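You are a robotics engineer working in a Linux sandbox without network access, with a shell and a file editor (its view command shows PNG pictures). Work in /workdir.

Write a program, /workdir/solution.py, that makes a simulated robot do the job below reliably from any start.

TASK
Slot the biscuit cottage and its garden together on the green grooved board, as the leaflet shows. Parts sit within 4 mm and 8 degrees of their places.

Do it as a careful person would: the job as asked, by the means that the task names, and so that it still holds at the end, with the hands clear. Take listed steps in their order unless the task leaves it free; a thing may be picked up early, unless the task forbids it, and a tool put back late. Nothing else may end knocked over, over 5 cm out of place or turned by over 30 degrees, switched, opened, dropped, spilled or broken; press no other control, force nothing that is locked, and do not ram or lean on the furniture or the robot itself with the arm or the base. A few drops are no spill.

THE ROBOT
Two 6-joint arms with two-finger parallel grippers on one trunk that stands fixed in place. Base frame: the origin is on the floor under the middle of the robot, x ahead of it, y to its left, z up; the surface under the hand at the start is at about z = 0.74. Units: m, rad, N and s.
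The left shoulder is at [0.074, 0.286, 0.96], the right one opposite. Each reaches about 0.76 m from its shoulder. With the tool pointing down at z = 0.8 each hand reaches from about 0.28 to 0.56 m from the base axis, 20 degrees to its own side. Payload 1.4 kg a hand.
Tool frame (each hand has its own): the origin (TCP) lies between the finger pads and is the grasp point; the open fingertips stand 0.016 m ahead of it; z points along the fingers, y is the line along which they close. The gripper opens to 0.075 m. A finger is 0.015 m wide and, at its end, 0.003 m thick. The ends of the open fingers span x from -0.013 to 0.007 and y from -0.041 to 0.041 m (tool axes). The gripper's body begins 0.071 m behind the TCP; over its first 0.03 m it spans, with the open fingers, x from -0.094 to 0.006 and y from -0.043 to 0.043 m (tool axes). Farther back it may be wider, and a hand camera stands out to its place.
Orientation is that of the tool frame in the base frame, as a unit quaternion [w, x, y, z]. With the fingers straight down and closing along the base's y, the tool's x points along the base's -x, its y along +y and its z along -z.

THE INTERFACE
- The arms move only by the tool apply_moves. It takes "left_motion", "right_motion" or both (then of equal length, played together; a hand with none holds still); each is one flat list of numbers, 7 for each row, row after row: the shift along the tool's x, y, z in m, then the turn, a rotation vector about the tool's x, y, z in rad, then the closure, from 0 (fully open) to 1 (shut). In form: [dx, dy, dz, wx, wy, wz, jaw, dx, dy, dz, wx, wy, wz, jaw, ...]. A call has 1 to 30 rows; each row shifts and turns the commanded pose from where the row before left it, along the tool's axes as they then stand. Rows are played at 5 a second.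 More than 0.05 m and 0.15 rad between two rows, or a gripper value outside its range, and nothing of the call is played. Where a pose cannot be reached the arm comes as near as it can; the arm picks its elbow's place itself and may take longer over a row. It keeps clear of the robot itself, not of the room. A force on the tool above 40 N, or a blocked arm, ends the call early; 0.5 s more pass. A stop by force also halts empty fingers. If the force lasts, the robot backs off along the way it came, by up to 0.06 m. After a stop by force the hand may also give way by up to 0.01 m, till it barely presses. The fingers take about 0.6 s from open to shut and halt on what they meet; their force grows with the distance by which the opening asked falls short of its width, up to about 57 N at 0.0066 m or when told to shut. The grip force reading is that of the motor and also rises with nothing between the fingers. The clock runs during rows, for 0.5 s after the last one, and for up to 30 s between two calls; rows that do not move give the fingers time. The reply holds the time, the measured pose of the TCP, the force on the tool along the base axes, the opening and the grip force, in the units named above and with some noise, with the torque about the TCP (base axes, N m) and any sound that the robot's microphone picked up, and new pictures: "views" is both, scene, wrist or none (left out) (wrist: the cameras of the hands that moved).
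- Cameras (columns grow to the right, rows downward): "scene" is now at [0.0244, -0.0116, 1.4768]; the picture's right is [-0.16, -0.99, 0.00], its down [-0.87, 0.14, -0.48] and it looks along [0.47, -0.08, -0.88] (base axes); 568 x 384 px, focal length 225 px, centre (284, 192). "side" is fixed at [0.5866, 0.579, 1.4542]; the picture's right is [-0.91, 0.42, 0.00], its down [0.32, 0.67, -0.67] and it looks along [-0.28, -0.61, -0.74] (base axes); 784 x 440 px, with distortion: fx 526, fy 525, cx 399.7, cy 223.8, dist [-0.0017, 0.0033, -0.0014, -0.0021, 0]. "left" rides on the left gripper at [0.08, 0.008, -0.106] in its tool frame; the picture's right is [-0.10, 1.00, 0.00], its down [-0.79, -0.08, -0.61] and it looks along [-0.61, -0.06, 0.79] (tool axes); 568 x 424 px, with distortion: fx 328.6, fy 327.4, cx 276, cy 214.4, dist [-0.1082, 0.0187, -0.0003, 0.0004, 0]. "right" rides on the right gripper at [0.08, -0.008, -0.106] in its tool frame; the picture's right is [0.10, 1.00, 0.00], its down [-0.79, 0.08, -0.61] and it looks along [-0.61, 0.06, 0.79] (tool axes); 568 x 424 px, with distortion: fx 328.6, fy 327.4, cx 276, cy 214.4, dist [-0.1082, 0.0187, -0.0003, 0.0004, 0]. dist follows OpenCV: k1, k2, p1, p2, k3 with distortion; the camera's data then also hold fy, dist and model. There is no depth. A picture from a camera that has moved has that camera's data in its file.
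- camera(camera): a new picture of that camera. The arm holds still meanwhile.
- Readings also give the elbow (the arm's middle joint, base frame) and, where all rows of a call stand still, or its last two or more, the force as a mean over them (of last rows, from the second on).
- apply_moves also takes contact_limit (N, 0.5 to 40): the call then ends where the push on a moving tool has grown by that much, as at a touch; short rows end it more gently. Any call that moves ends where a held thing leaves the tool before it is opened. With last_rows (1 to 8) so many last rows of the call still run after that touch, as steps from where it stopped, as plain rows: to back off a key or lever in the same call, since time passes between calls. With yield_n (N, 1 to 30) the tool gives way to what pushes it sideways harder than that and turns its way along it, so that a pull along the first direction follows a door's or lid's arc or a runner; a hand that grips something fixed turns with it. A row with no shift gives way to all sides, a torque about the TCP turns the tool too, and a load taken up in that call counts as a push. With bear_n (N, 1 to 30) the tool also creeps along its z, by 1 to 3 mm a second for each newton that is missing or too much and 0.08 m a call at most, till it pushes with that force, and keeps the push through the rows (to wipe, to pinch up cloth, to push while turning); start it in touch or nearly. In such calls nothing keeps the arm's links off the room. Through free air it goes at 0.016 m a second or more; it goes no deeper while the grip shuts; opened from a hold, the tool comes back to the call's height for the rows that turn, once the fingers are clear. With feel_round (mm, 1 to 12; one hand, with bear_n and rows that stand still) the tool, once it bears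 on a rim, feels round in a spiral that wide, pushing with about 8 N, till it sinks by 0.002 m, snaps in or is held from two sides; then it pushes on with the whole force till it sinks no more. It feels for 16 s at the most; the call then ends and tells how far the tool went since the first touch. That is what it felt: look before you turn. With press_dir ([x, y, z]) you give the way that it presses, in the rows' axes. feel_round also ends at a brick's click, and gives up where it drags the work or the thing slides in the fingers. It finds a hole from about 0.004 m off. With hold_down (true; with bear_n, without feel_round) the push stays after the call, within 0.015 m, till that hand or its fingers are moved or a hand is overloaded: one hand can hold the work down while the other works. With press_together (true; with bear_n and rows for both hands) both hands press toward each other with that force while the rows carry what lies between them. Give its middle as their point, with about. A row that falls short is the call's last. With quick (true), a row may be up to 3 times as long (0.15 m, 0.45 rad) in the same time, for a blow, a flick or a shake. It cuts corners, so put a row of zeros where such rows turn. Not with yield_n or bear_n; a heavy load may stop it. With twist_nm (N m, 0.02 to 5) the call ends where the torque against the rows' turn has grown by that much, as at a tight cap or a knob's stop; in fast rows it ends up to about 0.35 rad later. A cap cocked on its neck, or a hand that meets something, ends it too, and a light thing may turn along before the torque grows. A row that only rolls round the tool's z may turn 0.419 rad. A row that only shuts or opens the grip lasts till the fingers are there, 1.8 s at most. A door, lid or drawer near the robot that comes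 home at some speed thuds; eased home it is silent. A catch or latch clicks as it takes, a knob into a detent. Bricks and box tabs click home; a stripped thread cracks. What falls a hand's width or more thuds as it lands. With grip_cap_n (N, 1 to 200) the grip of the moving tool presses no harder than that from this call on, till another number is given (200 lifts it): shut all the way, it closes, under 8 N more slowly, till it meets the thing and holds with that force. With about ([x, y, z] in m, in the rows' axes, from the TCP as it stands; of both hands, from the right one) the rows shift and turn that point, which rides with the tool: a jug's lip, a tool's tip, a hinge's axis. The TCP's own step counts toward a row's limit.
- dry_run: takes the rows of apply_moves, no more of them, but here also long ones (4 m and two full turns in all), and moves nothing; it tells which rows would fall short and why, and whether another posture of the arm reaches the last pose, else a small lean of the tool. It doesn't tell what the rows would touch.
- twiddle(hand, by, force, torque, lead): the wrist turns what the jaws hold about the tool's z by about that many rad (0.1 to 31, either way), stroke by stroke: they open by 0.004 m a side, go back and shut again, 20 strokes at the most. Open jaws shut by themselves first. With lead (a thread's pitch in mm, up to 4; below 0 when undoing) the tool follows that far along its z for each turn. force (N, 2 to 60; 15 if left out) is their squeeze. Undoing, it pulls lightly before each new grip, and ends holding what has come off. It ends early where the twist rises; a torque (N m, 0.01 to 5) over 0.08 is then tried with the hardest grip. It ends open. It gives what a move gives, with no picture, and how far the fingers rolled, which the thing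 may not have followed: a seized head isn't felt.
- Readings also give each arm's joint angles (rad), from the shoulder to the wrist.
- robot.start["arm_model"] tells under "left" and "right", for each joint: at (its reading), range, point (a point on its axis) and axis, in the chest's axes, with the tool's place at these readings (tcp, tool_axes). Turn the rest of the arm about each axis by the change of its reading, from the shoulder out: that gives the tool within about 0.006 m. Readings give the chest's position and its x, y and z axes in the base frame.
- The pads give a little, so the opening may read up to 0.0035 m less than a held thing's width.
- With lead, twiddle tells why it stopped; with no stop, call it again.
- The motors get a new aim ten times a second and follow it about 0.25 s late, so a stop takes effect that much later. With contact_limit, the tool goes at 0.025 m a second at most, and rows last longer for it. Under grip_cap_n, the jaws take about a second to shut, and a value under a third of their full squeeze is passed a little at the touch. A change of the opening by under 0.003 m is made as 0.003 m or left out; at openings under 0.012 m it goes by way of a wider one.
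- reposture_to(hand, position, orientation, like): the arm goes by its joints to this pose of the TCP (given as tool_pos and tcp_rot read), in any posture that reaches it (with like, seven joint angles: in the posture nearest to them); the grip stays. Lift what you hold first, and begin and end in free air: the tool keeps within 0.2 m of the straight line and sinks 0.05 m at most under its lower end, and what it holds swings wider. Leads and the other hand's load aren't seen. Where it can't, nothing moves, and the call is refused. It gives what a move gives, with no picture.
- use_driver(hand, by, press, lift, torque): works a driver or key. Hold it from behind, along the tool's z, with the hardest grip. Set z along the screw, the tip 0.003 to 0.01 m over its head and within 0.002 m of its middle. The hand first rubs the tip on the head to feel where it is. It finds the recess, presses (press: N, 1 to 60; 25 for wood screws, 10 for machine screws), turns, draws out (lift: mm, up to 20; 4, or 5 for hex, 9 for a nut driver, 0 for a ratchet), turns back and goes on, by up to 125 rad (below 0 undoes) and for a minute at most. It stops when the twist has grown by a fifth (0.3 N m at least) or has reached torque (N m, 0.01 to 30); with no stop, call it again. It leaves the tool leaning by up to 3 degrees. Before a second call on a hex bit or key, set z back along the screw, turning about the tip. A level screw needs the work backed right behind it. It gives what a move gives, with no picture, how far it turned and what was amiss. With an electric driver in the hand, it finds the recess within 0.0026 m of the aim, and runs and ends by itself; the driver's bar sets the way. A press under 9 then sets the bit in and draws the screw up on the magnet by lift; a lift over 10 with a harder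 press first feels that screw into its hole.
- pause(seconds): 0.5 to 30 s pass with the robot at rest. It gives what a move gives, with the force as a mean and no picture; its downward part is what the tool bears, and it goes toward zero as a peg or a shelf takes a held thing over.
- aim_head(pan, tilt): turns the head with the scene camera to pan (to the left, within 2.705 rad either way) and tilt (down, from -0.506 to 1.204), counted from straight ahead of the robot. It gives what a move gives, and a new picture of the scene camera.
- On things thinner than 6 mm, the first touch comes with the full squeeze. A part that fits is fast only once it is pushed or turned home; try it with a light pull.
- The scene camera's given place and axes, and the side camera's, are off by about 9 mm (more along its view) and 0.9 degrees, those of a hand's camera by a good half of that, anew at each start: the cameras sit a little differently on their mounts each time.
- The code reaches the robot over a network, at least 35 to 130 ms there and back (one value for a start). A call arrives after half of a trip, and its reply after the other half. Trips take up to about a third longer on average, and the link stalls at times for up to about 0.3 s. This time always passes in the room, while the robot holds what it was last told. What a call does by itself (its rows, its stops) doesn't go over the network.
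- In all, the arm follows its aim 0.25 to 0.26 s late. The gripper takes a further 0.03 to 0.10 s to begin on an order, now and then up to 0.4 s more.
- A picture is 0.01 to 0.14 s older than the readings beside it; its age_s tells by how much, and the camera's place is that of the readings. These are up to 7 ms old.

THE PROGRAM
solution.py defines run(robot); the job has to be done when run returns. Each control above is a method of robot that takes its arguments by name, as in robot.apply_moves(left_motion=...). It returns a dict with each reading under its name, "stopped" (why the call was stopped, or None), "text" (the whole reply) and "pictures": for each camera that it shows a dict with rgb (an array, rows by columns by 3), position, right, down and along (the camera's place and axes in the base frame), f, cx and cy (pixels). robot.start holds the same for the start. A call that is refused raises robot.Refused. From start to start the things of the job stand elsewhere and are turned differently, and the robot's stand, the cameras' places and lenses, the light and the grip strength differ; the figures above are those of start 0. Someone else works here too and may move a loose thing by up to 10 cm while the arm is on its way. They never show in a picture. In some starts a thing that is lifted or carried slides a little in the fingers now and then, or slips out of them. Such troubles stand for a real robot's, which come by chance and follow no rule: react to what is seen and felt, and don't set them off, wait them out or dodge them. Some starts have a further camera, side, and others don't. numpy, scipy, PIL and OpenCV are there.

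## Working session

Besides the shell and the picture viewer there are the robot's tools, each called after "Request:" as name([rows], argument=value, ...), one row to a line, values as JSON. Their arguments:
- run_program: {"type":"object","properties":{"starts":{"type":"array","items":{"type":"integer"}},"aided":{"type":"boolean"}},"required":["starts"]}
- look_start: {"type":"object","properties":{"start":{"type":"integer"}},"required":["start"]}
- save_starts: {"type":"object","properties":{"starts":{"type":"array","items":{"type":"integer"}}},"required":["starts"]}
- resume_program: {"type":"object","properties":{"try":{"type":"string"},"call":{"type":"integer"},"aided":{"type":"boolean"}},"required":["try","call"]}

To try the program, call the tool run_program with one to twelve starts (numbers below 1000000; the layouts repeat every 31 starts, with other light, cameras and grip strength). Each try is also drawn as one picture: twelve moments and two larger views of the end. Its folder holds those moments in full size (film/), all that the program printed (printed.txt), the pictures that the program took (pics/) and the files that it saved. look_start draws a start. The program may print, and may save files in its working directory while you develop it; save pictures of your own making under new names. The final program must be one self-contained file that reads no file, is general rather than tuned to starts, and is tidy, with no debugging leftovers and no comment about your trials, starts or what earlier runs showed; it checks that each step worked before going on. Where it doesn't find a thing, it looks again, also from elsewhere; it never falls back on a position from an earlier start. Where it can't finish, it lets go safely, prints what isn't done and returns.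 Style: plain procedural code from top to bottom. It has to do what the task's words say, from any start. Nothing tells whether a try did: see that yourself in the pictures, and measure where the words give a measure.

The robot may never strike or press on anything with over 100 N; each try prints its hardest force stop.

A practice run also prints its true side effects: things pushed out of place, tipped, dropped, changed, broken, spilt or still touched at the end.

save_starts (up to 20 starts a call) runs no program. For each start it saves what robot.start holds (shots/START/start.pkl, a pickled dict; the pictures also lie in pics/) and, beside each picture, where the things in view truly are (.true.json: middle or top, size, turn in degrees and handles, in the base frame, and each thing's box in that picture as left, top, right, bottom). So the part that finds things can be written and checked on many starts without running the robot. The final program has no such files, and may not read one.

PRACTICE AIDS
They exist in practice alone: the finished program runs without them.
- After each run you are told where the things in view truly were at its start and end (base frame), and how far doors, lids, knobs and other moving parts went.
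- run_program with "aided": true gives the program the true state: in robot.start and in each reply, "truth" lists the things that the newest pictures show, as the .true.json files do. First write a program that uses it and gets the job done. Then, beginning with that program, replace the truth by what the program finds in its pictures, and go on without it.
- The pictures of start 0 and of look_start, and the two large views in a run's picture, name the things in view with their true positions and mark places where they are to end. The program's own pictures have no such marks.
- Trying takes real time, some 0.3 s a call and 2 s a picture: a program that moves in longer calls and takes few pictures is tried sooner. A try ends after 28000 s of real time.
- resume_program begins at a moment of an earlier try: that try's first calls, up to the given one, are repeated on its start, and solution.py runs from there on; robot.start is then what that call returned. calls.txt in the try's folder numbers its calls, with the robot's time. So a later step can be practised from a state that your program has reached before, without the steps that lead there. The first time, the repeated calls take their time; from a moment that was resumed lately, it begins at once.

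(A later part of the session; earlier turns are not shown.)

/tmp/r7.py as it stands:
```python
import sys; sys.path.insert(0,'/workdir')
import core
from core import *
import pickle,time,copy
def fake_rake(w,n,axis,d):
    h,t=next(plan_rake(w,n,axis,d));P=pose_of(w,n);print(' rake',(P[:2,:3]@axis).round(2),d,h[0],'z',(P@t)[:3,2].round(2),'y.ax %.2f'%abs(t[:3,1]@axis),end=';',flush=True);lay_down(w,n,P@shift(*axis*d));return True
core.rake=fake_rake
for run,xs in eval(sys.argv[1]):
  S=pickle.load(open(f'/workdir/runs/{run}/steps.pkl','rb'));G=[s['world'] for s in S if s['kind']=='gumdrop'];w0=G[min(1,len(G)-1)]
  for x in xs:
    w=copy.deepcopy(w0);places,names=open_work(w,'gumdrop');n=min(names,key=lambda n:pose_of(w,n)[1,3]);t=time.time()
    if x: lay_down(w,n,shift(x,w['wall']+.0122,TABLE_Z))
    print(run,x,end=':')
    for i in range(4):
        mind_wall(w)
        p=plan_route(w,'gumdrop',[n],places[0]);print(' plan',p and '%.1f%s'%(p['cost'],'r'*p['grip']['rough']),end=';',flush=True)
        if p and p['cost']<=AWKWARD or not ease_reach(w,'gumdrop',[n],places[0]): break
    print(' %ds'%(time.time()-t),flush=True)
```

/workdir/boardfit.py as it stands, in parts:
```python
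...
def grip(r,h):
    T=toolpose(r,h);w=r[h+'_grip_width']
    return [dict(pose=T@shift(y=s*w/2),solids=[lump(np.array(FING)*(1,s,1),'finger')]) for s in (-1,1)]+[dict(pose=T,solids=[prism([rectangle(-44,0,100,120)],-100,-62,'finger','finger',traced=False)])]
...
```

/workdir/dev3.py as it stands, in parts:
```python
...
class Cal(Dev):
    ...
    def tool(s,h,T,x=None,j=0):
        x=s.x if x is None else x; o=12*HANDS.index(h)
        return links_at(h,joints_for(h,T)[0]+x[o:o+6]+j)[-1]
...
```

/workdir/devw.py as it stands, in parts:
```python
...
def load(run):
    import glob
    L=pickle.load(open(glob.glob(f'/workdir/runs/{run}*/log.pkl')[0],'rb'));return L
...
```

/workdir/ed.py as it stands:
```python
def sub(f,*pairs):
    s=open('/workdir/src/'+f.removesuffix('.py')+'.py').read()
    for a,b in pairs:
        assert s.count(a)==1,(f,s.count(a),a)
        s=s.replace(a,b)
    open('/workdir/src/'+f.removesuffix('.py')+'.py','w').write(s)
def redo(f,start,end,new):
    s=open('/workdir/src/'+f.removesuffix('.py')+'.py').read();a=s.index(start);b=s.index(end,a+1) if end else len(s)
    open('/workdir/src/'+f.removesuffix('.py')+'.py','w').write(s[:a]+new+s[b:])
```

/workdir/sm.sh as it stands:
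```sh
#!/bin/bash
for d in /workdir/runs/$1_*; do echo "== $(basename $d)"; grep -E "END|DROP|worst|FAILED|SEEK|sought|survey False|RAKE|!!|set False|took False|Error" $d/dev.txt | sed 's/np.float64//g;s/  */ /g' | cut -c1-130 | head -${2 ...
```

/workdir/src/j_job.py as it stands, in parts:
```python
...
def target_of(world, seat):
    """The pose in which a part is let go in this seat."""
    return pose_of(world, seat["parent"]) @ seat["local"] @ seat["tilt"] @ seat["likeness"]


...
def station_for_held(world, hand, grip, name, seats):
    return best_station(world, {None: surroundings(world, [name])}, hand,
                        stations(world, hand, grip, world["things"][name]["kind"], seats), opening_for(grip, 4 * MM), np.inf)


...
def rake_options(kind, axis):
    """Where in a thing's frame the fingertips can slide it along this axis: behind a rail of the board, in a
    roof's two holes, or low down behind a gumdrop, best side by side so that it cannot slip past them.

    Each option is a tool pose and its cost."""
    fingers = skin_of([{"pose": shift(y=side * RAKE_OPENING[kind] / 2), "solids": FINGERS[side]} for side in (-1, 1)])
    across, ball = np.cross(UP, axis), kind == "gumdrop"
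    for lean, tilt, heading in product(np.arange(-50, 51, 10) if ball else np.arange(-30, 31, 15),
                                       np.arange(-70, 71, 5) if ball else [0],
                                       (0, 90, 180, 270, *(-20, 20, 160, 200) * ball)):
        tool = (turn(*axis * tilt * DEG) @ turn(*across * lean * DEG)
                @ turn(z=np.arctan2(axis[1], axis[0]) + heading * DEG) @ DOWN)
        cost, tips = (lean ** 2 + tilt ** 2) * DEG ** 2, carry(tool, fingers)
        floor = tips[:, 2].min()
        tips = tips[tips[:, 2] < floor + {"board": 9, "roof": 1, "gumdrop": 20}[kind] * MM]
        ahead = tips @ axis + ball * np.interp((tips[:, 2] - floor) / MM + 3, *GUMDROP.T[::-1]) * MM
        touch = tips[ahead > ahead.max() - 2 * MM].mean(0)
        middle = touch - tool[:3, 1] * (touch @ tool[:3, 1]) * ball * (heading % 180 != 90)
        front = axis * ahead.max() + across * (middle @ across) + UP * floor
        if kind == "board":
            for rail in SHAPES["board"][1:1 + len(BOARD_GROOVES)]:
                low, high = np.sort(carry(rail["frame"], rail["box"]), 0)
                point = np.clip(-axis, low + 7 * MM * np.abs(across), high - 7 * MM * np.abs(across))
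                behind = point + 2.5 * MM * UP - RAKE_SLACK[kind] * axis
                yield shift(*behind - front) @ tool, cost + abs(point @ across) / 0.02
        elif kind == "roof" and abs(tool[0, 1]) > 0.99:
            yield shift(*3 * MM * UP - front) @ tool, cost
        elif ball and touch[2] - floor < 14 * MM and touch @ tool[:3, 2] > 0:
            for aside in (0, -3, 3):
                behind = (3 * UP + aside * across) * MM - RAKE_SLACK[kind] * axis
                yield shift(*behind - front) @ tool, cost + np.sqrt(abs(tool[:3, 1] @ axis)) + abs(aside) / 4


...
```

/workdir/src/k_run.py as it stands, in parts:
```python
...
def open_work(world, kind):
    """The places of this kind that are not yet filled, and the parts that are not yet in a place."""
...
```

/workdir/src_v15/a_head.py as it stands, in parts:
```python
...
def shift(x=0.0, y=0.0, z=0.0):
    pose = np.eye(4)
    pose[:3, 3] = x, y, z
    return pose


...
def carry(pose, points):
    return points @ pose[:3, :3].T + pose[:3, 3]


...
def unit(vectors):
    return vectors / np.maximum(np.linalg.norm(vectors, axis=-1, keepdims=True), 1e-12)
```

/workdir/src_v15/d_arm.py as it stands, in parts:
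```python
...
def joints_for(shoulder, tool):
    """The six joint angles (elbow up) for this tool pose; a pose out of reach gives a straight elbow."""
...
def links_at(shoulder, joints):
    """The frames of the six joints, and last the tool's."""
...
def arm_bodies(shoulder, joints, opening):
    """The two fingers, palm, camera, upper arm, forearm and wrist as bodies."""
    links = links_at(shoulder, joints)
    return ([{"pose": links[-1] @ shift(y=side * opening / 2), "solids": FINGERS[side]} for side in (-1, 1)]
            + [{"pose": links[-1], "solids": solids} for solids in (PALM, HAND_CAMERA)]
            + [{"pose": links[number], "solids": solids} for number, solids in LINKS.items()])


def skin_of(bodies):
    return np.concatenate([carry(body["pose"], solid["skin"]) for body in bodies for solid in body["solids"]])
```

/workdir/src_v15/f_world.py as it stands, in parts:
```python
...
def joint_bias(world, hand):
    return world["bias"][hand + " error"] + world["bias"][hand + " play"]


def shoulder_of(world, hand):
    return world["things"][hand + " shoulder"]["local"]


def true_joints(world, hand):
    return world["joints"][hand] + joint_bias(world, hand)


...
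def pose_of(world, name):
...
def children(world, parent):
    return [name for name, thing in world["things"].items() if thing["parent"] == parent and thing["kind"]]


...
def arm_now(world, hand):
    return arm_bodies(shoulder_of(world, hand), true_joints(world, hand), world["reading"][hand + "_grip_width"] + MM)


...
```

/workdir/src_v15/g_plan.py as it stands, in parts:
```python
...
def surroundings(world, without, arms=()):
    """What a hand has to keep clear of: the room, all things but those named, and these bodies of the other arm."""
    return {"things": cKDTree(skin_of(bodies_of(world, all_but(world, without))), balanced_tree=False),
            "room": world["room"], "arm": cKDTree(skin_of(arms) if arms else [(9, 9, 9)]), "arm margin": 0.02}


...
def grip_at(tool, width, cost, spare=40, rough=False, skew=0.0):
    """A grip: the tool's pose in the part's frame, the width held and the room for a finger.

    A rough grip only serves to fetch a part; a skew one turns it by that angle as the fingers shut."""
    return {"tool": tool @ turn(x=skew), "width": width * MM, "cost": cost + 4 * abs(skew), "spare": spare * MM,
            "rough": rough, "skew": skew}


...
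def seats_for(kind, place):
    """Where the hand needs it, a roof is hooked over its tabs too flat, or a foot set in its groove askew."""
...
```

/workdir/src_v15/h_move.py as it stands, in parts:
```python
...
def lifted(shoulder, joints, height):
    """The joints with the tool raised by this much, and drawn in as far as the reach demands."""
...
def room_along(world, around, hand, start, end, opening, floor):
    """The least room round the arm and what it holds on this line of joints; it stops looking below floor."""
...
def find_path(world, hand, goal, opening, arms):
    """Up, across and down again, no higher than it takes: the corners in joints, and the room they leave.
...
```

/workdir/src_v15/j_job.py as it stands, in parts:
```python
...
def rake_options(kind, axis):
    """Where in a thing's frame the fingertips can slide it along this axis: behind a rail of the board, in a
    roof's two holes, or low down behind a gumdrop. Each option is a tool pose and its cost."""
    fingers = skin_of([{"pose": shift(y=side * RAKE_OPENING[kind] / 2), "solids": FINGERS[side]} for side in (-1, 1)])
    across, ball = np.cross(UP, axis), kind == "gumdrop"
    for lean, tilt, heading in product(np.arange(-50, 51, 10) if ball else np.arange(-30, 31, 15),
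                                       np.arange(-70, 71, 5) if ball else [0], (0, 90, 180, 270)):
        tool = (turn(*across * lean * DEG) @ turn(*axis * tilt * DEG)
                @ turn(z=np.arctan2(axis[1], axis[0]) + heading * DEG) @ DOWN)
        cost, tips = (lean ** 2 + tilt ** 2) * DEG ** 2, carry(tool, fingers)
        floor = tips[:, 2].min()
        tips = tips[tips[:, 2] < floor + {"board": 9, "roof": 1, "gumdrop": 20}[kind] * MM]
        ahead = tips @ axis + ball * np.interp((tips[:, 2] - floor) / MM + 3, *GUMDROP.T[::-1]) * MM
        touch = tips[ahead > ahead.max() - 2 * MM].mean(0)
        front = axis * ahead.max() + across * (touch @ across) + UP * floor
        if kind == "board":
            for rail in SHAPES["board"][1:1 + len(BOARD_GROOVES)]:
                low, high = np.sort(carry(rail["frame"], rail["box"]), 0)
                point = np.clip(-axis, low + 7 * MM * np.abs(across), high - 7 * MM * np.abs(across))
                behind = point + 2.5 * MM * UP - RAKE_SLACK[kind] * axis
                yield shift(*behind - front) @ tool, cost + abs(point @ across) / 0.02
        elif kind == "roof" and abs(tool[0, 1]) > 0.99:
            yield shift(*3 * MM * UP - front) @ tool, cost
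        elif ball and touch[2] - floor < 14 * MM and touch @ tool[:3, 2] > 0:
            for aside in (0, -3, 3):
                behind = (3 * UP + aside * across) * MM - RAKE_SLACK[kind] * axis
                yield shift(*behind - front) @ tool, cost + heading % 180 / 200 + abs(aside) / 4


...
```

Request:
run_program(starts=[176,197,198,207,212,206])

```text
start 176: the program ran to its end; ended at 1264 s after 666 calls; force stops 0; side effects: none; picture: runs/078_start176/film.png
truly, at the start (base frame, m): grooved board middle [0.379, -0.068, 0.747], turned -95.0 degrees; wall biscuit middle [0.439, 0.207, 0.778], turned -89.0 degrees; wall biscuit middle [0.397, 0.207, 0.778], turned -89.0 degrees; gable biscuit middle [0.523, 0.209, 0.807], turned -89.0 degrees; gable biscuit middle [0.481, 0.208, 0.807], turned -89.0 degrees; cleft tree biscuit middle [0.385, -0.386, 0.784], turned -93.0 degrees; pointed tree biscuit middle [0.434, -0.297, 0.793], turned -93.0 degrees; frog biscuit middle [0.389, -0.295, 0.775], turned -93.0 degrees; toadstool biscuit middle [0.34, -0.384, 0.772], turned -93.0 degrees; fence biscuit middle [0.295, -0.382, 0.767], turned -93.0 degrees; fence biscuit middle [0.299, -0.29, 0.767], turned -93.0 degrees; fence biscuit middle [0.25, -0.38, 0.767], turned -93.0 degrees; fence biscuit middle [0.254, -0.288, 0.767], turned -93.0 degrees; gate biscuit middle [0.344, -0.292, 0.771], turned -93.0 degrees; roof biscuit middle [0.308, 0.2, 0.744], turned -87.0 degrees; roof biscuit middle [0.213, 0.204, 0.744], turned -86.0 degrees
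truly, at the end (base frame, m): grooved board middle [0.38, -0.075, 0.747], turned -95.0 degrees; wall biscuit middle [0.422, 0.003, 0.775], turned 175.0 degrees; wall biscuit middle [0.415, -0.069, 0.775], turned 175.0 degrees; gable biscuit middle [0.384, -0.03, 0.804], turned -95.0 degrees; gable biscuit middle [0.453, -0.037, 0.804], turned -95.0 degrees; cleft tree biscuit middle [0.427, -0.161, 0.781], turned -95.0 degrees; pointed tree biscuit middle [0.427, -0.161, 0.79], turned -5.0 degrees; frog biscuit middle [0.34, -0.133, 0.772], turned -95.0 degrees; toadstool biscuit middle [0.334, 0.014, 0.769], turned 85.0 degrees; fence biscuit middle [0.294, 0.005, 0.764], turned 85.0 degrees; fence biscuit middle [0.352, 0.06, 0.764], turned -5.0 degrees; fence biscuit middle [0.282, -0.139, 0.764], turned -95.0 degrees; fence biscuit middle [0.328, -0.203, 0.764], turned 175.0 degrees; gate biscuit middle [0.288, -0.067, 0.768], turned 85.0 degrees; roof biscuit middle [0.416, -0.071, 0.824], turned 175.0 degrees; roof biscuit middle [0.423, 0.004, 0.824], turned 175.0 degrees

start 197: the program ran to its end; ended at 1483 s after 751 calls; force stops 0; side effects: none; picture: runs/078_start197/film.png
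truly, at the start (base frame, m): grooved board middle [0.507, -0.049, 0.747], turned -96.0 degrees; wall biscuit middle [0.547, 0.207, 0.778], turned -84.0 degrees; wall biscuit middle [0.505, 0.203, 0.778], turned -84.0 degrees; gable biscuit middle [0.63, 0.216, 0.807], turned -84.0 degrees; gable biscuit middle [0.588, 0.212, 0.807], turned -84.0 degrees; cleft tree biscuit middle [0.538, -0.384, 0.784], turned -90.0 degrees; pointed tree biscuit middle [0.583, -0.292, 0.793], turned -90.0 degrees; frog biscuit middle [0.538, -0.292, 0.775], turned -90.0 degrees; toadstool biscuit middle [0.493, -0.384, 0.772], turned -90.0 degrees; fence biscuit middle [0.448, -0.383, 0.767], turned -90.0 degrees; fence biscuit middle [0.448, -0.291, 0.767], turned -90.0 degrees; fence biscuit middle [0.403, -0.383, 0.767], turned -90.0 degrees; fence biscuit middle [0.403, -0.291, 0.767], turned -90.0 degrees; gate biscuit middle [0.493, -0.292, 0.771], turned -90.0 degrees; roof biscuit middle [0.419, 0.197, 0.744], turned -75.0 degrees; roof biscuit middle [0.312, 0.12, 0.744], turned -78.0 degrees
truly, at the end (base frame, m): grooved board middle [0.471, -0.045, 0.747], turned -96.0 degrees; wall biscuit middle [0.515, 0.032, 0.775], turned 174.0 degrees; wall biscuit middle [0.507, -0.039, 0.775], turned 174.0 degrees; gable biscuit middle [0.477, 0.001, 0.804], turned -96.0 degrees; gable biscuit middle [0.546, -0.008, 0.804], turned -96.0 degrees; cleft tree biscuit middle [0.518, -0.131, 0.781], turned -96.0 degrees; pointed tree biscuit middle [0.518, -0.131, 0.79], turned -6.0 degrees; frog biscuit middle [0.43, -0.103, 0.772], turned -96.0 degrees; toadstool biscuit middle [0.427, 0.046, 0.769], turned -96.0 degrees; fence biscuit middle [0.445, 0.091, 0.764], turned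 -6.0 degrees; fence biscuit middle [0.418, -0.172, 0.764], turned -6.0 degrees; fence biscuit middle [0.372, -0.106, 0.764], turned -96.0 degrees; fence biscuit middle [0.387, 0.037, 0.764], turned -96.0 degrees; gate biscuit middle [0.379, -0.034, 0.768], turned -96.0 degrees; roof biscuit middle [0.516, 0.034, 0.825], turned -7.0 degrees; roof biscuit middle [0.507, -0.041, 0.825], turned 173.0 degrees

start 198: the program ran to its end; ended at 1441 s after 736 calls; force stops 0; side effects: none; picture: runs/078_start198/film.png
truly, at the start (base frame, m): grooved board middle [0.383, -0.037, 0.747], turned -169.0 degrees; wall biscuit middle [0.478, 0.223, 0.778], turned -89.0 degrees; wall biscuit middle [0.436, 0.222, 0.778], turned -89.0 degrees; gable biscuit middle [0.562, 0.224, 0.807], turned -89.0 degrees; gable biscuit middle [0.52, 0.223, 0.807], turned -89.0 degrees; cleft tree biscuit middle [0.492, -0.357, 0.784], turned -85.0 degrees; pointed tree biscuit middle [0.529, -0.261, 0.793], turned -85.0 degrees; frog biscuit middle [0.484, -0.265, 0.775], turned -85.0 degrees; toadstool biscuit middle [0.448, -0.361, 0.772], turned -85.0 degrees; fence biscuit middle [0.403, -0.365, 0.767], turned -85.0 degrees; fence biscuit middle [0.394, -0.273, 0.767], turned -85.0 degrees; fence biscuit middle [0.358, -0.369, 0.767], turned -85.0 degrees; fence biscuit middle [0.35, -0.277, 0.767], turned -85.0 degrees; gate biscuit middle [0.439, -0.269, 0.771], turned -85.0 degrees; roof biscuit middle [0.359, 0.231, 0.744], turned -82.0 degrees; roof biscuit middle [0.256, 0.208, 0.744], turned -82.0 degrees
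truly, at the end (base frame, m): grooved board middle [0.35, -0.045, 0.747], turned -167.0 degrees; wall biscuit middle [0.367, -0.077, 0.775], turned -77.0 degrees; wall biscuit middle [0.437, -0.061, 0.775], turned -77.0 degrees; gable biscuit middle [0.41, -0.104, 0.804], turned -167.0 degrees; gable biscuit middle [0.395, -0.035, 0.804], turned -167.0 degrees; cleft tree biscuit middle [0.283, -0.116, 0.781], turned -167.0 degrees; pointed tree biscuit middle [0.282, -0.116, 0.79], turned -77.0 degrees; frog biscuit middle [0.282, -0.024, 0.772], turned 13.0 degrees; toadstool biscuit middle [0.422, 0.026, 0.769], turned 13.0 degrees; fence biscuit middle [0.212, -0.035, 0.764], turned -77.0 degrees; fence biscuit middle [0.26, 0.029, 0.764], turned 13.0 degrees; fence biscuit middle [0.47, 0.023, 0.764], turned -77.0 degrees; fence biscuit middle [0.401, 0.061, 0.764], turned 13.0 degrees; gate biscuit middle [0.33, 0.045, 0.768], turned 13.0 degrees; roof biscuit middle [0.365, -0.078, 0.824], turned -77.0 degrees; roof biscuit middle [0.439, -0.061, 0.824], turned -77.0 degrees

start 207: the program ran to its end; ended at 1342 s after 730 calls; force stops 0; side effects: none; picture: runs/078_start207/film.png
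truly, at the start (base frame, m): grooved board middle [0.379, -0.068, 0.747], turned -95.0 degrees; wall biscuit middle [0.439, 0.207, 0.778], turned -89.0 degrees; wall biscuit middle [0.397, 0.207, 0.778], turned -89.0 degrees; gable biscuit middle [0.523, 0.209, 0.807], turned -89.0 degrees; gable biscuit middle [0.481, 0.208, 0.807], turned -89.0 degrees; cleft tree biscuit middle [0.385, -0.386, 0.784], turned -93.0 degrees; pointed tree biscuit middle [0.434, -0.297, 0.793], turned -93.0 degrees; frog biscuit middle [0.389, -0.295, 0.775], turned -93.0 degrees; toadstool biscuit middle [0.34, -0.384, 0.772], turned -93.0 degrees; fence biscuit middle [0.295, -0.382, 0.767], turned -93.0 degrees; fence biscuit middle [0.299, -0.29, 0.767], turned -93.0 degrees; fence biscuit middle [0.25, -0.38, 0.767], turned -93.0 degrees; fence biscuit middle [0.254, -0.288, 0.767], turned -93.0 degrees; gate biscuit middle [0.344, -0.292, 0.771], turned -93.0 degrees; roof biscuit middle [0.308, 0.2, 0.744], turned -87.0 degrees; roof biscuit middle [0.213, 0.204, 0.744], turned -86.0 degrees
truly, at the end (base frame, m): grooved board middle [0.448, -0.065, 0.747], turned -95.0 degrees; wall biscuit middle [0.491, 0.012, 0.775], turned 175.0 degrees; wall biscuit middle [0.484, -0.06, 0.775], turned 175.0 degrees; gable biscuit middle [0.453, -0.021, 0.804], turned -95.0 degrees; gable biscuit middle [0.523, -0.027, 0.804], turned -95.0 degrees; cleft tree biscuit middle [0.496, -0.151, 0.781], turned -95.0 degrees; pointed tree biscuit middle [0.495, -0.151, 0.79], turned -5.0 degrees; frog biscuit middle [0.408, -0.124, 0.772], turned -95.0 degrees; toadstool biscuit middle [0.403, 0.025, 0.769], turned -96.0 degrees; fence biscuit middle [0.363, 0.014, 0.764], turned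 -95.0 degrees; fence biscuit middle [0.421, 0.07, 0.764], turned -5.0 degrees; fence biscuit middle [0.35, -0.129, 0.764], turned -95.0 degrees; fence biscuit middle [0.397, -0.193, 0.764], turned -5.0 degrees; gate biscuit middle [0.357, -0.057, 0.768], turned -95.0 degrees; roof biscuit middle [0.484, -0.062, 0.824], turned 175.0 degrees; roof biscuit middle [0.492, 0.014, 0.824], turned -5.0 degrees

start 212: the program ran to its end; ended at 1729 s after 893 calls; force stops 0; side effects: none; picture: runs/078_start212/film.png
truly, at the start (base frame, m): grooved board middle [0.408, 0.004, 0.747], turned -163.0 degrees; wall biscuit middle [0.492, 0.274, 0.778], turned -79.0 degrees; wall biscuit middle [0.451, 0.266, 0.778], turned -79.0 degrees; gable biscuit middle [0.574, 0.29, 0.807], turned -79.0 degrees; gable biscuit middle [0.533, 0.282, 0.807], turned -79.0 degrees; cleft tree biscuit middle [0.519, -0.347, 0.784], turned -90.0 degrees; pointed tree biscuit middle [0.563, -0.255, 0.793], turned -90.0 degrees; frog biscuit middle [0.518, -0.255, 0.775], turned -90.0 degrees; toadstool biscuit middle [0.474, -0.347, 0.772], turned -90.0 degrees; fence biscuit middle [0.429, -0.347, 0.767], turned -90.0 degrees; fence biscuit middle [0.428, -0.255, 0.767], turned -90.0 degrees; fence biscuit middle [0.384, -0.348, 0.767], turned -90.0 degrees; fence biscuit middle [0.383, -0.256, 0.767], turned -90.0 degrees; gate biscuit middle [0.473, -0.255, 0.771], turned -90.0 degrees; roof biscuit middle [0.365, 0.245, 0.744], turned -93.0 degrees; roof biscuit middle [0.286, 0.233, 0.744], turned -91.0 degrees
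truly, at the end (base frame, m): grooved board middle [0.336, -0.042, 0.747], turned -164.0 degrees; wall biscuit middle [0.354, -0.073, 0.775], turned -74.0 degrees; wall biscuit middle [0.423, -0.054, 0.775], turned -74.0 degrees; gable biscuit middle [0.399, -0.098, 0.804], turned -164.0 degrees; gable biscuit middle [0.38, -0.03, 0.804], turned -164.0 degrees; cleft tree biscuit middle [0.271, -0.117, 0.781], turned -164.0 degrees; pointed tree biscuit middle [0.271, -0.117, 0.79], turned -74.0 degrees; frog biscuit middle [0.266, -0.025, 0.772], turned 16.0 degrees; toadstool biscuit middle [0.404, 0.032, 0.769], turned 16.0 degrees; fence biscuit middle [0.453, 0.032, 0.764], turned -74.0 degrees; fence biscuit middle [0.381, 0.066, 0.764], turned 16.0 degrees; fence biscuit middle [0.242, 0.028, 0.764], turned 16.0 degrees; fence biscuit middle [0.198, -0.039, 0.764], turned 106.0 degrees; gate biscuit middle [0.311, 0.047, 0.768], turned 16.0 degrees; roof biscuit middle [0.353, -0.074, 0.824], turned 106.0 degrees; roof biscuit middle [0.426, -0.054, 0.824], turned -74.0 degrees

start 206: the program ran to its end; ended at 1291 s after 757 calls; force stops 0; side effects: none; picture: runs/078_start206/film.png
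truly, at the start (base frame, m): grooved board middle [0.454, -0.048, 0.747], turned -91.0 degrees; wall biscuit middle [0.488, 0.218, 0.778], turned -105.0 degrees; wall biscuit middle [0.447, 0.229, 0.778], turned -105.0 degrees; gable biscuit middle [0.569, 0.197, 0.807], turned -105.0 degrees; gable biscuit middle [0.528, 0.208, 0.807], turned -105.0 degrees; cleft tree biscuit middle [0.507, -0.388, 0.784], turned -97.0 degrees; pointed tree biscuit middle [0.562, -0.302, 0.793], turned -97.0 degrees; frog biscuit middle [0.517, -0.297, 0.775], turned -97.0 degrees; toadstool biscuit middle [0.462, -0.383, 0.772], turned -97.0 degrees; fence biscuit middle [0.417, -0.378, 0.767], turned -97.0 degrees; fence biscuit middle [0.428, -0.286, 0.767], turned -97.0 degrees; fence biscuit middle [0.372, -0.372, 0.767], turned -97.0 degrees; fence biscuit middle [0.383, -0.281, 0.767], turned -97.0 degrees; gate biscuit middle [0.473, -0.292, 0.771], turned -97.0 degrees; roof biscuit middle [0.367, 0.192, 0.744], turned -90.0 degrees; roof biscuit middle [0.266, 0.086, 0.744], turned -88.0 degrees
truly, at the end (base frame, m): grooved board middle [0.454, -0.049, 0.747], turned -91.0 degrees; wall biscuit middle [0.492, 0.031, 0.775], turned 179.0 degrees; wall biscuit middle [0.49, -0.041, 0.775], turned 179.0 degrees; gable biscuit middle [0.526, -0.006, 0.804], turned -91.0 degrees; gable biscuit middle [0.456, -0.004, 0.804], turned -91.0 degrees; cleft tree biscuit middle [0.507, -0.131, 0.781], turned -91.0 degrees; pointed tree biscuit middle [0.507, -0.131, 0.79], turned -1.0 degrees; frog biscuit middle [0.418, -0.11, 0.772], turned -92.0 degrees; toadstool biscuit middle [0.403, 0.037, 0.769], turned -91.0 degrees; fence biscuit middle [0.36, -0.118, 0.764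], turned -92.0 degrees; fence biscuit middle [0.412, -0.179, 0.764], turned 179.0 degrees; fence biscuit middle [0.364, 0.025, 0.764], turned -91.0 degrees; fence biscuit middle [0.417, 0.084, 0.764], turned -1.0 degrees; gate biscuit middle [0.362, -0.046, 0.768], turned -92.0 degrees; roof biscuit middle [0.492, 0.033, 0.824], turned 178.0 degrees; roof biscuit middle [0.49, -0.043, 0.824], turned 178.0 degrees
```

```bash
cd /workdir && cp -r src src_v16 && sed -i 's/|RAKE|/|RAKE|raked .* gumdrop|/' sm.sh && ./sm.sh 078 16 | cut -c1-110
```

```text
== 078_start176
 520 RAKE roof 2 [224. 201.9 740. ] [-0. -0. 93.1] way [1. 0.05] 80.0 call 280
1056 RAKE gumdrop 1 [ 387.2 -480.7 740. ] [-0. 0. -0.] way [0.94 0.34] 150.0 call 460
1115 SEEK gumdrop 1 [ 528. -429. 740.] call 478
1125 sought True gumdrop 1 [ 486. -465. 740.]
1125 raked True gumdrop 1 [ 485.8 -464.6 740. ] [-0. 0. 0.]
1623 END t 1263.6 cpu 225 open {}
1623 worst (((1.3055259787468452), (0.3094928919978492)), 'gumdrop 1')
== 078_start197
 231 RAKE board [507.3 -41.7 740. ] [ -0. 0. -95.8] way [-0.99 0.1 ] 40.0 call 96
 925 RAKE gumdrop 1 [ 477.3 -465.7 740. ] [-0. -0. -0.] way [-0.98 0.17] 150.0 call 452
 969 SEEK gumdrop 1 [ 477. -466. 740.] call 459
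 982 sought True gumdrop 1 [ 563. -462. 740.]
 982 raked True gumdrop 1 [ 562.8 -462.4 740. ] [-0. 0. 0.]
1065 RAKE gumdrop 1 [ 562.8 -462.4 740. ] [-0. 0. 0.] way [0.94 0.34] 110.0 call 465
1112 SEEK gumdrop 1 [ 666. -425. 740.] call 485
1126 sought True gumdrop 1 [ 613. -467. 740.]
1126 raked True gumdrop 1 [ 612.8 -466.6 740. ] [-0. 0. 0.]
1347 RAKE gumdrop 1 [ 612.8 -466.6 740. ] [-0. 0. 0.] way [0.91 0.42] 40.0 call 490
1388 raked True gumdrop 1 [ 645.5 -458.4 740. ] [-0. -0. 0.]
1528 RAKE gumdrop 1 [ 645.5 -458.4 740. ] [-0. -0. 0.] way [0.82 0.57] 40.0 call 505
1561 raked True gumdrop 1 [ 674.5 -449.9 740. ] [-0. -0. 0.]
2171 END t 1483.2 cpu 587 open {}
2171 worst (((1.3945494656479784), (1.0538295310197963)), 'roof 1')
== 078_start198
 501 RAKE board [383.3 -50.6 740. ] [ -0.1 -0. -169. ] way [-0.98 -0.19] 40.0 call 257
 987 RAKE gumdrop 1 [ 565.5 -498.9 740. ] [-0. -0. -0.] way [-0.98 0.17] 200.0 call 424
1046 raked True gumdrop 1 [ 369.7 -466.5 740. ] [-0. -0. 0.]
1502 set False fence 4 misfit [386.6 7.5] pre call 611 t 1174.5
1507 set False fence 4 misfit [386.6 7.5] pre call 611 t 1174.5
1511 set False fence 4 misfit [386.6 7.5] pre call 611 t 1174.5
1514 set False fence 4 misfit [386.6 7.5] pre call 611 t 1174.5
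1665 set False fence 4 misfit [280.9 7.1] pre call 682 t 1291.6
1666 set False fence 4 misfit [280.9 7.1] pre call 682 t 1291.6
1668 set False fence 4 misfit [280.9 7.1] pre call 682 t 1291.6
1669 set False fence 4 misfit [280.9 7.1] pre call 682 t 1291.6
1909 END t 1441.0 cpu 383 open {}
1909 worst (((1.1443601978181146), (0.6197186268350628)), 'gumdrop 1')
== 078_start206
1069 RAKE gumdrop 2 [ 486.3 -472.7 740. ] [-0. 0. -0.] way [-0.98 0.17] 200.0 call 530
1132 raked True gumdrop 2 [ 289.2 -441.1 740. ] [ 0. -0. -0.]
1635 END t 1291.3 cpu 198 open {}
1635 worst (((1.662347724917967), (2.22473090678116)), 'roof 1')
== 078_start207
 81 SEEK board [384. -69. 740.] call 14
 100 sought True board [454. -66. 740.]
 525 RAKE roof 2 [213. 201.4 740. ] [-0. -0. 94.3] way [1. 0.07] 80.0 call 294
 948 RAKE gumdrop 1 [ 391.7 -476.2 740. ] [-0. 0. -0.] way [0.97 0.26] 150.0 call 442
 991 SEEK gumdrop 1 [ 536. -438. 740.] call 459
1003 sought True gumdrop 1 [ 445. -485. 740.]
1003 raked True gumdrop 1 [ 444.5 -485.1 740. ] [0. 0. 0.]
1233 RAKE gumdrop 1 [ 444.5 -485.1 740. ] [0. 0. 0.] way [0.97 0.26] 150.0 call 464
1293 SEEK gumdrop 1 [ 589. -447. 740.] call 486
1307 sought True gumdrop 1 [ 506. -488. 740.]
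1307 raked True gumdrop 1 [ 505.9 -488.1 740. ] [ 0. -0. 0.]
1917 END t 1341.9 cpu 400 open {}
1917 worst (((1.0561215373871977), (0.1323586789815728)), 'gumdrop 2')
== 078_start212
 604 SEEK board [414. 4. 740.] call 299
 642 sought True board [352. -7. 740.]
 642 set False roof 1 misfit [480.8 83.1] pre call 305 t 586.3
1367 RAKE gumdrop 1 [ 473. -429.2 740. ] [-0. 0. -0.] way [0.98 0.17] 200.0 call 449
1424 SEEK gumdrop 1 [ 669. -395. 740.] call 473
1445 sought True gumdrop 1 [ 542. -442. 740.]
1445 raked True gumdrop 1 [ 541.8 -441.7 740. ] [-0. 0. 0.]
1534 RAKE gumdrop 1 [ 541.8 -441.7 740. ] [-0. 0. 0.] way [-1. 0.09] 200.0 call 480
1583 raked True gumdrop 1 [ 341.6 -425.6 740. ] [ 0. -0. 0.]
2064 set False fence 1 misfit [26.8 5.2] pre 9.3/3.9/1 call 665 t 1264.9
2315 RAKE board [327.4 -21. 740. ] [ -0. 0. -164.7] way [ 0.26 -0.96] 80.0 call 678
2846 RAKE board [354. -97.6 740. ] [ -0.1 0. -163.9] way [-0.28 0.96] 59.7 call 870
2927 END t 1729.3 cpu 752 open {}
2927 worst (((0.8380761976629806), (0.18213405754223522)), 'gumdrop 1')
```

```bash
cd /workdir && cat > /tmp/r8.py <<'EOF'
import sys; sys.path.insert(0,'/workdir')
from core import *
import pickle,glob,re
np.set_printoptions(suppress=True,linewidth=200)
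for d in sorted(sum([glob.glob(f'/workdir/runs/{p}') for p in sys.argv[1:]],[])):
    lines=open(d+'/dev.txt').read().split('\n');L=None
    for i,l in enumerate(lines):
        if 'RAKE gumdrop' not in l: continue
        L=L or pickle.load(open(d+'/log.pkl','rb'))
        name=re.search('gumdrop \d',l)[0];way=np.r_[[float(v) for v in re.search(r'way \[(.*?)\]',l)[1].split()],0];way=unit(way)
        j=next(k for k in range(i,len(lines)) if ' pic ' in lines[k] or 'raked' in lines[k])
        if 'raked' in lines[j]: continue
        e=L[int(lines[j].split('pic')[1].split()[0])];w=e['after'];h=e['camera'];T=pose_of(w,h);P=pose_of(w,name)[:3,3]
        end=next(x for x in lines[i:] if 'raked' in x);E=np.array([float(v) for v in re.search(r'\[(.*?)\]',end)[1].split()])*MM
        T=shift(z=-0.014)@T@shift(z=0.025);ac=np.cross(UP,way);ac*=np.sign(ac[1]);B=np.c_[way,ac,UP];o=w['reading'][h+'_grip_width']
        tips=[(carry(T,np.array([0,s*(o/2+.0015),.015]))-P)@B*1e3 for s in(-1,1)];tips.sort(key=lambda t:t[1])
        print(d[-8:],l.split('way')[1][:22],'got',((E-P)@B*1e3)[:2].round(),'z',(T[:3,2]@B).round(2),'x',(T[:3,0]@B).round(2),'tips',tips[0].round(),tips[1].round(),'o %.0f'%(o*1e3))
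EOF
python3 /tmp/r8.py "078_*" "076_*" "073_start150" "066_*" "060_start136" "053_*" 2>&1 | cut -c1-200
```

```text
/tmp/r8.py:10: SyntaxWarning: invalid escape sequence '\d'
  name=re.search('gumdrop \d',l)[0];way=np.r_[[float(v) for v in re.search(r'way \[(.*?)\]',l)[1].split()],0];way=unit(way)
start105  [-0.98  0.17] 150.0 c got [156.  -2.] z [-0.28 -0.57 -0.77] x [ 0.94 -0.01 -0.34] tips [-22.  -8.  14.] [-24.   2.   8.] o 9
start113  [-0.98  0.17] 70.0 ca got [73. -1.] z [-0.   -0.64 -0.77] x [ 1. -0.  0.] tips [-26.  -7.  12.] [-26.   1.   5.] o 8
start136  [-1.    0.09] 150.0 c got [153.  -0.] z [-0.3  -0.49 -0.82] x [ 0.94 -0.01 -0.34] tips [-25.  -7.  15.] [-27.   2.  10.] o 8
start144  [-1.  0.] 150.0 call  got [152.   0.] z [-0.15 -0.41 -0.9 ] x [ 0.99  0.01 -0.17] tips [-21.  -6.   4.] [-22.   4.  -0.] o 8
start145  [0.98 0.17] 150.0 cal got [94. 24.] z [ 0.43 -0.5  -0.75] x [-0.87 -0.01 -0.5 ] tips [-28. -13.  14.] [-25.  -3.   8.] o 9
start146  [-0.98  0.17] 70.0 ca got [71. -1.] z [-0.15 -0.42 -0.89] x [ 0.99 -0.   -0.16] tips [-19.  -7.   9.] [-20.   2.   5.] o 7
start150  [-1.  0.] 150.0 call  got [153.   0.] z [-0.   -0.41 -0.91] x [ 1.  0. -0.] tips [-24.  -8.   9.] [-24.   2.   4.] o 8
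start167  [-0.98  0.17] 110.0 c got [114.   1.] z [-0.27 -0.57 -0.77] x [ 0.94  0.   -0.33] tips [-22.  -7.   8.] [-24.   1.   2.] o 7
start175  [-1.    0.09] 200.0 c got [201.  -0.] z [-0.15 -0.5  -0.85] x [ 0.99 -0.02 -0.16] tips [-21.  -5.  13.] [-22.   5.   8.] o 8
start176  [0.94 0.34] 150.0 cal got [ 99. -18.] z [ 0.17 -0.49 -0.85] x [-0.93  0.21 -0.31] tips [-34.  -4.  13.] [-29.   8.   7.] o 11
start197  [-0.98  0.17] 150.0 c got [-84.  18.] z [-0.33 -0.32 -0.89] x [ 0.94 -0.11 -0.31] tips [-26.  -4.   8.] [-26.   9.   3.] o 11
start197  [0.94 0.34] 110.0 cal got [ 46. -20.] z [ 0.35 -0.54 -0.77] x [-0.88  0.08 -0.46] tips [-24.  -4.  20.] [-20.   8.  13.] o 12
start197  [0.91 0.42] 40.0 call got [34. -6.] z [ 0.35 -0.6  -0.72] x [-0.88  0.05 -0.47] tips [-24.  -2.  21.] [-20.   9.  13.] o 12
start197  [0.82 0.57] 40.0 call got [ 29. -10.] z [ 0.18 -0.7  -0.7 ] x [-0.93  0.12 -0.36] tips [-32.  -8.  21.] [-27.   3.  12.] o 12
start198  [-0.98  0.17] 200.0 c got [199.  -2.] z [-0.35 -0.39 -0.85] x [ 0.94 -0.14 -0.32] tips [-32.  -8.  16.] [-32.   5.  11.] o 11
start206  [-0.98  0.17] 200.0 c got [200.  -2.] z [-0.34 -0.4  -0.85] x [ 0.94 -0.14 -0.31] tips [-27. -10.  14.] [-27.   2.   8.] o 11
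start207  [0.97 0.26] 150.0 cal got [ 49. -22.] z [ 0.17 -0.49 -0.85] x [-0.93  0.21 -0.31] tips [-31.  -5.  12.] [-26.   6.   6.] o 11
start207  [0.97 0.26] 150.0 cal got [ 59. -18.] z [ 0.17 -0.49 -0.85] x [-0.93  0.21 -0.3 ] tips [-34.  -4.  11.] [-29.   8.   5.] o 10
start212  [0.98 0.17] 200.0 cal got [ 66. -24.] z [ 0.35 -0.47 -0.81] x [-0.88  0.13 -0.46] tips [-28.  -8.  14.] [-23.   5.   8.] o 11
start212  [-1.    0.09] 200.0 c got [201.  -2.] z [-0.18 -0.41 -0.89] x [ 0.98 -0.08 -0.17] tips [-26.  -7.  15.] [-26.   5.   9.] o 11
```

```bash
cd /workdir && python3 - <<'EOF'
from ed import *
sub('j_job',
('''roof's two holes, or low down behind a gumdrop, best side by side so that it cannot slip past them.

    Each option is a tool pose and its cost."""''',
'''roof's two holes, or low down behind a gumdrop. Each option is a tool pose and its cost.

    A gumdrop is best cradled between both tips; it would slip past the higher one if that trailed."""'''),
('*(-20, 20, 160, 200) * ball','*(-10, 10, 170, 190) * ball'),
('''elif ball and touch[2] - floor < 14 * MM and touch @ tool[:3, 2] > 0:''','''elif ball and touch[2] - floor < 14 * MM and touch @ tool[:3, 2] > 0 and tool[2, 1] * (tool[:3, 1] @ axis) > -0.01:'''),
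('cost + np.sqrt(abs(tool[:3, 1] @ axis)) + abs(aside) / 4','cost + abs(tool[:3, 1] @ axis) + abs(aside) / 4'))
EOF
sed -i 's/w0=G\[min(1,len(G)-1)\]/w0=[g for g in G if any(pose_of(g,m)[1,3]<g["wall"]+.04 for m in g["things"] if "gumdrop" in m)][-1]/' /tmp/r7.py
(timeout 570 python3 /tmp/r7.py "[('078_start176',(0,.38,.45)),('078_start197',(0,.56)),('078_start198',(0,))]" > /tmp/o1.txt 2>&1 & timeout 570 python3 /tmp/r7.py "[('078_start207',(0,.445,.3)),('078_start212',(0,.54)),('078_start206',(0,))]" > /tmp/o2.txt 2>&1; wait; cat /tmp/o1.txt; echo; cat /tmp/o2.txt)
```

```text
078_start176 0: plan 0.3; 0s
078_start176 0.38: plan None; rake [0.98 0.17] 0.15 r z [ 0.42 -0.4  -0.81] y.ax 0.00; plan 0.2; 119s
078_start176 0.45: plan 4.7r; rake [-0.97  0.26] 0.07 r z [ 0.02 -0.59 -0.81] y.ax 0.00; plan 0.7; 124s
078_start197 0: plan 2.8r; 88s
078_start197 0.56: plan None; rake [-1.    0.09] 0.2 r z [ 0.31 -0.43 -0.85] y.ax 0.00; plan 0.6; 40s
078_start198 0: plan 4.8r; rake [-0.98  0.17] 0.2 r z [ 0.27 -0.45 -0.85] y.ax 0.00; plan 0.3; 45s

078_start207 0: plan 1.8; 0s
078_start207 0.445: plan 5.0r; rake [-0.97  0.26] 0.04 r z [ 0.02 -0.59 -0.81] y.ax 0.00; plan 2.3; 163s
078_start207 0.3: plan None; 185s
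078_start212 0: plan 0.3; 0s
078_start212 0.54: plan None; rake [-1.    0.09] 0.2 r z [ 0.14 -0.43 -0.89] y.ax 0.00; plan 0.3; 44s
078_start206 0: plan None; rake [-0.98  0.17] 0.2 r z [ 0.27 -0.45 -0.85] y.ax 0.00; plan 0.2; 35s
```

```bash
cd /workdir && sed -i 's/    if x: lay_down(w,n,shift(x,w\[.wall.\]+.0122,TABLE_Z))/    if x: lay_down(w,n,shift(*x,TABLE_Z) if isinstance(x,tuple) else shift(x,w["wall"]+.0122,TABLE_Z))/; s/if "gumdrop" in m)\]\[-1\]/if "gumdrop" in m)][0]/' /tmp/r7.py
(timeout 570 python3 /tmp/r7.py "[('078_start176',((.387,-.4807),.35)),('078_start197',((.477,-.4657),.47,.61))]" > /tmp/o1.txt 2>&1 & timeout 570 python3 /tmp/r7.py "[('078_start207',((.3917,-.4762),.38)),('078_start212',((.473,-.4292),.47,.4))]" > /tmp/o2.txt 2>&1; wait; cat /tmp/o1.txt; echo; cat /tmp/o2.txt)
```

```text
078_start176 (0.387, -0.4807): plan 3.5r; rake [0.98 0.17] 0.15 r z [ 0.42 -0.4  -0.81] y.ax 0.00; plan 0.2; 84s
078_start176 0.35: plan None; rake [-0.97  0.26] 0.04 r z [ 0.02 -0.59 -0.81] y.ax 0.00; plan 2.2r; 218s
078_start197 (0.477, -0.4657): plan 3.5r; rake [-0.98  0.17] 0.15 r z [ 0.28 -0.38 -0.88] y.ax 0.00; plan 0.2; 40s
078_start197 0.47: plan None; rake [-1.    0.09] 0.15 r z [ 0.14 -0.43 -0.89] y.ax 0.00; plan 0.3; 43s
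078_start197 0.61: plan None; rake [0.98 0.17] 0.04 r z [ 0.42 -0.4  -0.81] y.ax 0.00; plan 3.5r;
078_start207 (0.3917, -0.4762): plan None; rake [0.98 0.17] 0.15 r z [ 0.42 -0.4  -0.81] y.ax 0.00; plan 0.2; 70s
078_start207 0.38: plan None; rake [0.98 0.17] 0.15 r z [ 0.42 -0.4  -0.81] y.ax 0.00; plan 0.2; 79s
078_start212 (0.473, -0.4292): plan None; rake [-1.  0.] 0.2 r z [ 0.   -0.34 -0.94] y.ax 0.00; plan 1.7; 170s
078_start212 0.47: plan None; rake [-1.  0.] 0.15 r z [ 0.   -0.42 -0.91] y.ax 0.00; plan 1.8; 160s
078_start212 0.4: plan None; rake [-1.    0.09] 0.11 r z [ 0.14 -0.43 -0.89] y.ax 0.00; plan 0.3; 61s
```

```bash
cd /workdir && python3 - <<'EOF'
from ed import *
sub('j_job',
('''A gumdrop is best cradled between both tips; it would slip past the higher one if that trailed."""''',
'''A gumdrop is best cradled between both tips, side by side."""'''),
('''np.arange(-70, 71, 5) if ball else [0],
                                       (0, 90, 180, 270, *(-10, 10, 170, 190) * ball)):''','''np.arange(-70, 71, 5) if ball else [0], (0, 90, 180, 270)):'''),
(''' and tool[2, 1] * (tool[:3, 1] @ axis) > -0.01:''',':'),
('(heading % 180 != 90)','(heading % 180 == 0)'),
('cost + abs(tool[:3, 1] @ axis) + abs(aside) / 4','cost + heading % 180 / 90 + abs(aside) / 4'))
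EOF
awk '$1>=1440' runs/078_start198/dev.txt | grep -E "TAKE|took|set |travel .* False|END" | sed 's/  */ /g' | cut -c1-135 | uniq -f1 | head -30
```

```text
1466 set True fence 3 misfit [0.4 0.3] pre -0.2/1.3/0 call 599 t 1145.6
1468 TAKE fence 4 right edge+7 at [ 0. 1. 37.] tilt 0 cost 0.6 to board [132. -40.] call 599
1487 took True 0.0672 6.6 call 610
1502 travel right False [ 0.396 -0.382 0.806] lead [ 1.9 -0. -2.3] [-0.3 -0.3 0.2] call 611
1502 set False fence 4 misfit [386.6 7.5] pre call 611 t 1174.5
1507 travel right False [ 0.396 -0.382 0.806] lead [ 1.9 -0. -2.3] [-0.3 -0.3 0.2] call 611
1507 set False fence 4 misfit [386.6 7.5] pre call 611 t 1174.5
1511 travel right False [ 0.396 -0.382 0.806] lead [ 1.9 -0. -2.3] [-0.3 -0.3 0.2] call 611
1511 set False fence 4 misfit [386.6 7.5] pre call 611 t 1174.5
1514 travel right False [ 0.396 -0.382 0.806] lead [ 1.9 -0. -2.3] [-0.3 -0.3 0.2] call 611
1514 set False fence 4 misfit [386.6 7.5] pre call 611 t 1174.5
1642 set True fence 4 misfit [280.1 7.1] pre 2.2/0.8/1 call 672 t 1269.8
1647 TAKE fence 4 right edge+7 at [ 0. 1. 37.] tilt 0 cost 1.6 to board [132. -40.] call 672
1664 took True 0.0666 11.0 call 682
1665 travel right False [ 0.343 -0.29 0.808] lead [ 2.7 1.6 -1.5] [-0.1 -0. 0.2] call 682
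1665 set False fence 4 misfit [280.9 7.1] pre call 682 t 1291.6
1666 travel right False [ 0.343 -0.29 0.808] lead [ 2.7 1.6 -1.5] [-0.1 -0. 0.2] call 682
1666 set False fence 4 misfit [280.9 7.1] pre call 682 t 1291.6
1668 travel right False [ 0.343 -0.29 0.808] lead [ 2.7 1.6 -1.5] [-0.1 -0. 0.2] call 682
1668 set False fence 4 misfit [280.9 7.1] pre call 682 t 1291.6
1669 travel right False [ 0.343 -0.29 0.808] lead [ 2.7 1.6 -1.5] [-0.1 -0. 0.2] call 682
1669 set False fence 4 misfit [280.9 7.1] pre call 682 t 1291.6
1704 set True fence 4 misfit [278.6 7. ] pre 1.3/1.8/2 call 698 t 1319.1
1788 TAKE fence 4 right edge+7 at [ 0. 1. 37.] tilt 0 cost 2.6 to board [132. -40.] call 698
1818 took True 0.0672 6.9 call 708
1876 set True fence 4 misfit [0.3 0.7] pre 1.4/1.1/1 call 728 t 1402.5
1909 END t 1441.0 cpu 383 open {}
```

```bash
cd /workdir && cat > /tmp/r9.py <<'EOF'
import sys; sys.path.insert(0,'/workdir')
import core
from core import *
import pickle,copy
np.set_printoptions(suppress=True,precision=3,linewidth=200)
L=pickle.load(open('/workdir/runs/078_start198/log.pkl','rb'))
for i,e in enumerate(L):
    if 682<=e['call']<=698 and children(e['world'],'right'): break
print(i,e['call']);w=copy.deepcopy(e['world']);n=children(w,'right')[0];hand='right'
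w['joints']['left']=PARK['left']-joint_bias(w,'left')
places,_=open_work(w,'fence');grip=grip_at(inv(w['things'][n]['local']),68,0)
st=station_for_held(w,hand,grip,n,seats_for('fence',places[0]));print('station cost',st['cost'])
way=UP;sh=shoulder_of(w,hand);low=target_of(w,st)@grip['tool'];goal=joints_for(sh,shift(*way*(st['entry']+HOVER+3*MM))@low)
print('goal',goal,'tool',low[:3,3],low[:3,0],low[:3,2],'now',true_joints(w,hand))
around=surroundings(w,[n],arm_now(w,'left'));o=.067
for h in (0,0.025,0.05,0.085,0.12,0.17):
    v=lifted(sh,goal,h);print(h,links_at(sh,v)[-1][:3,3],'room %.1f'%(1e3*room_along(w,around,hand,v,v,o,-1)),'handx %.3f'%skin_of(arm_bodies(sh,v,o)[:4])[:,0].min())
for k in range(3): print(find_path(w,hand,goal,o,arm_now(w,'left'))[1])
EOF
python3 /tmp/r9.py
```

```text
173 685
station cost 0.4093348482229604
goal [0.921 0.539 1.921 0.78  0.087 0.707] tool [ 0.209 -0.044  0.782] [-0.97  -0.206  0.131] [-0.128 -0.025 -0.991] now [ 0.068  0.53   1.91   0.826 -0.001 -0.018]
0 [ 0.209 -0.044  0.803] room 4.8 handx 0.120
0.025 [ 0.209 -0.044  0.828] room 4.8 handx 0.120
0.05 [ 0.209 -0.044  0.853] room 4.8 handx 0.120
0.085 [ 0.209 -0.044  0.888] room 4.8 handx 0.120
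0.12 [ 0.209 -0.044  0.923] room 4.8 handx 0.120
0.17 [ 0.209 -0.044  0.973] room 4.8 handx 0.120
0.004801032296641319
0.004801032296641319
0.004801032296641319
```

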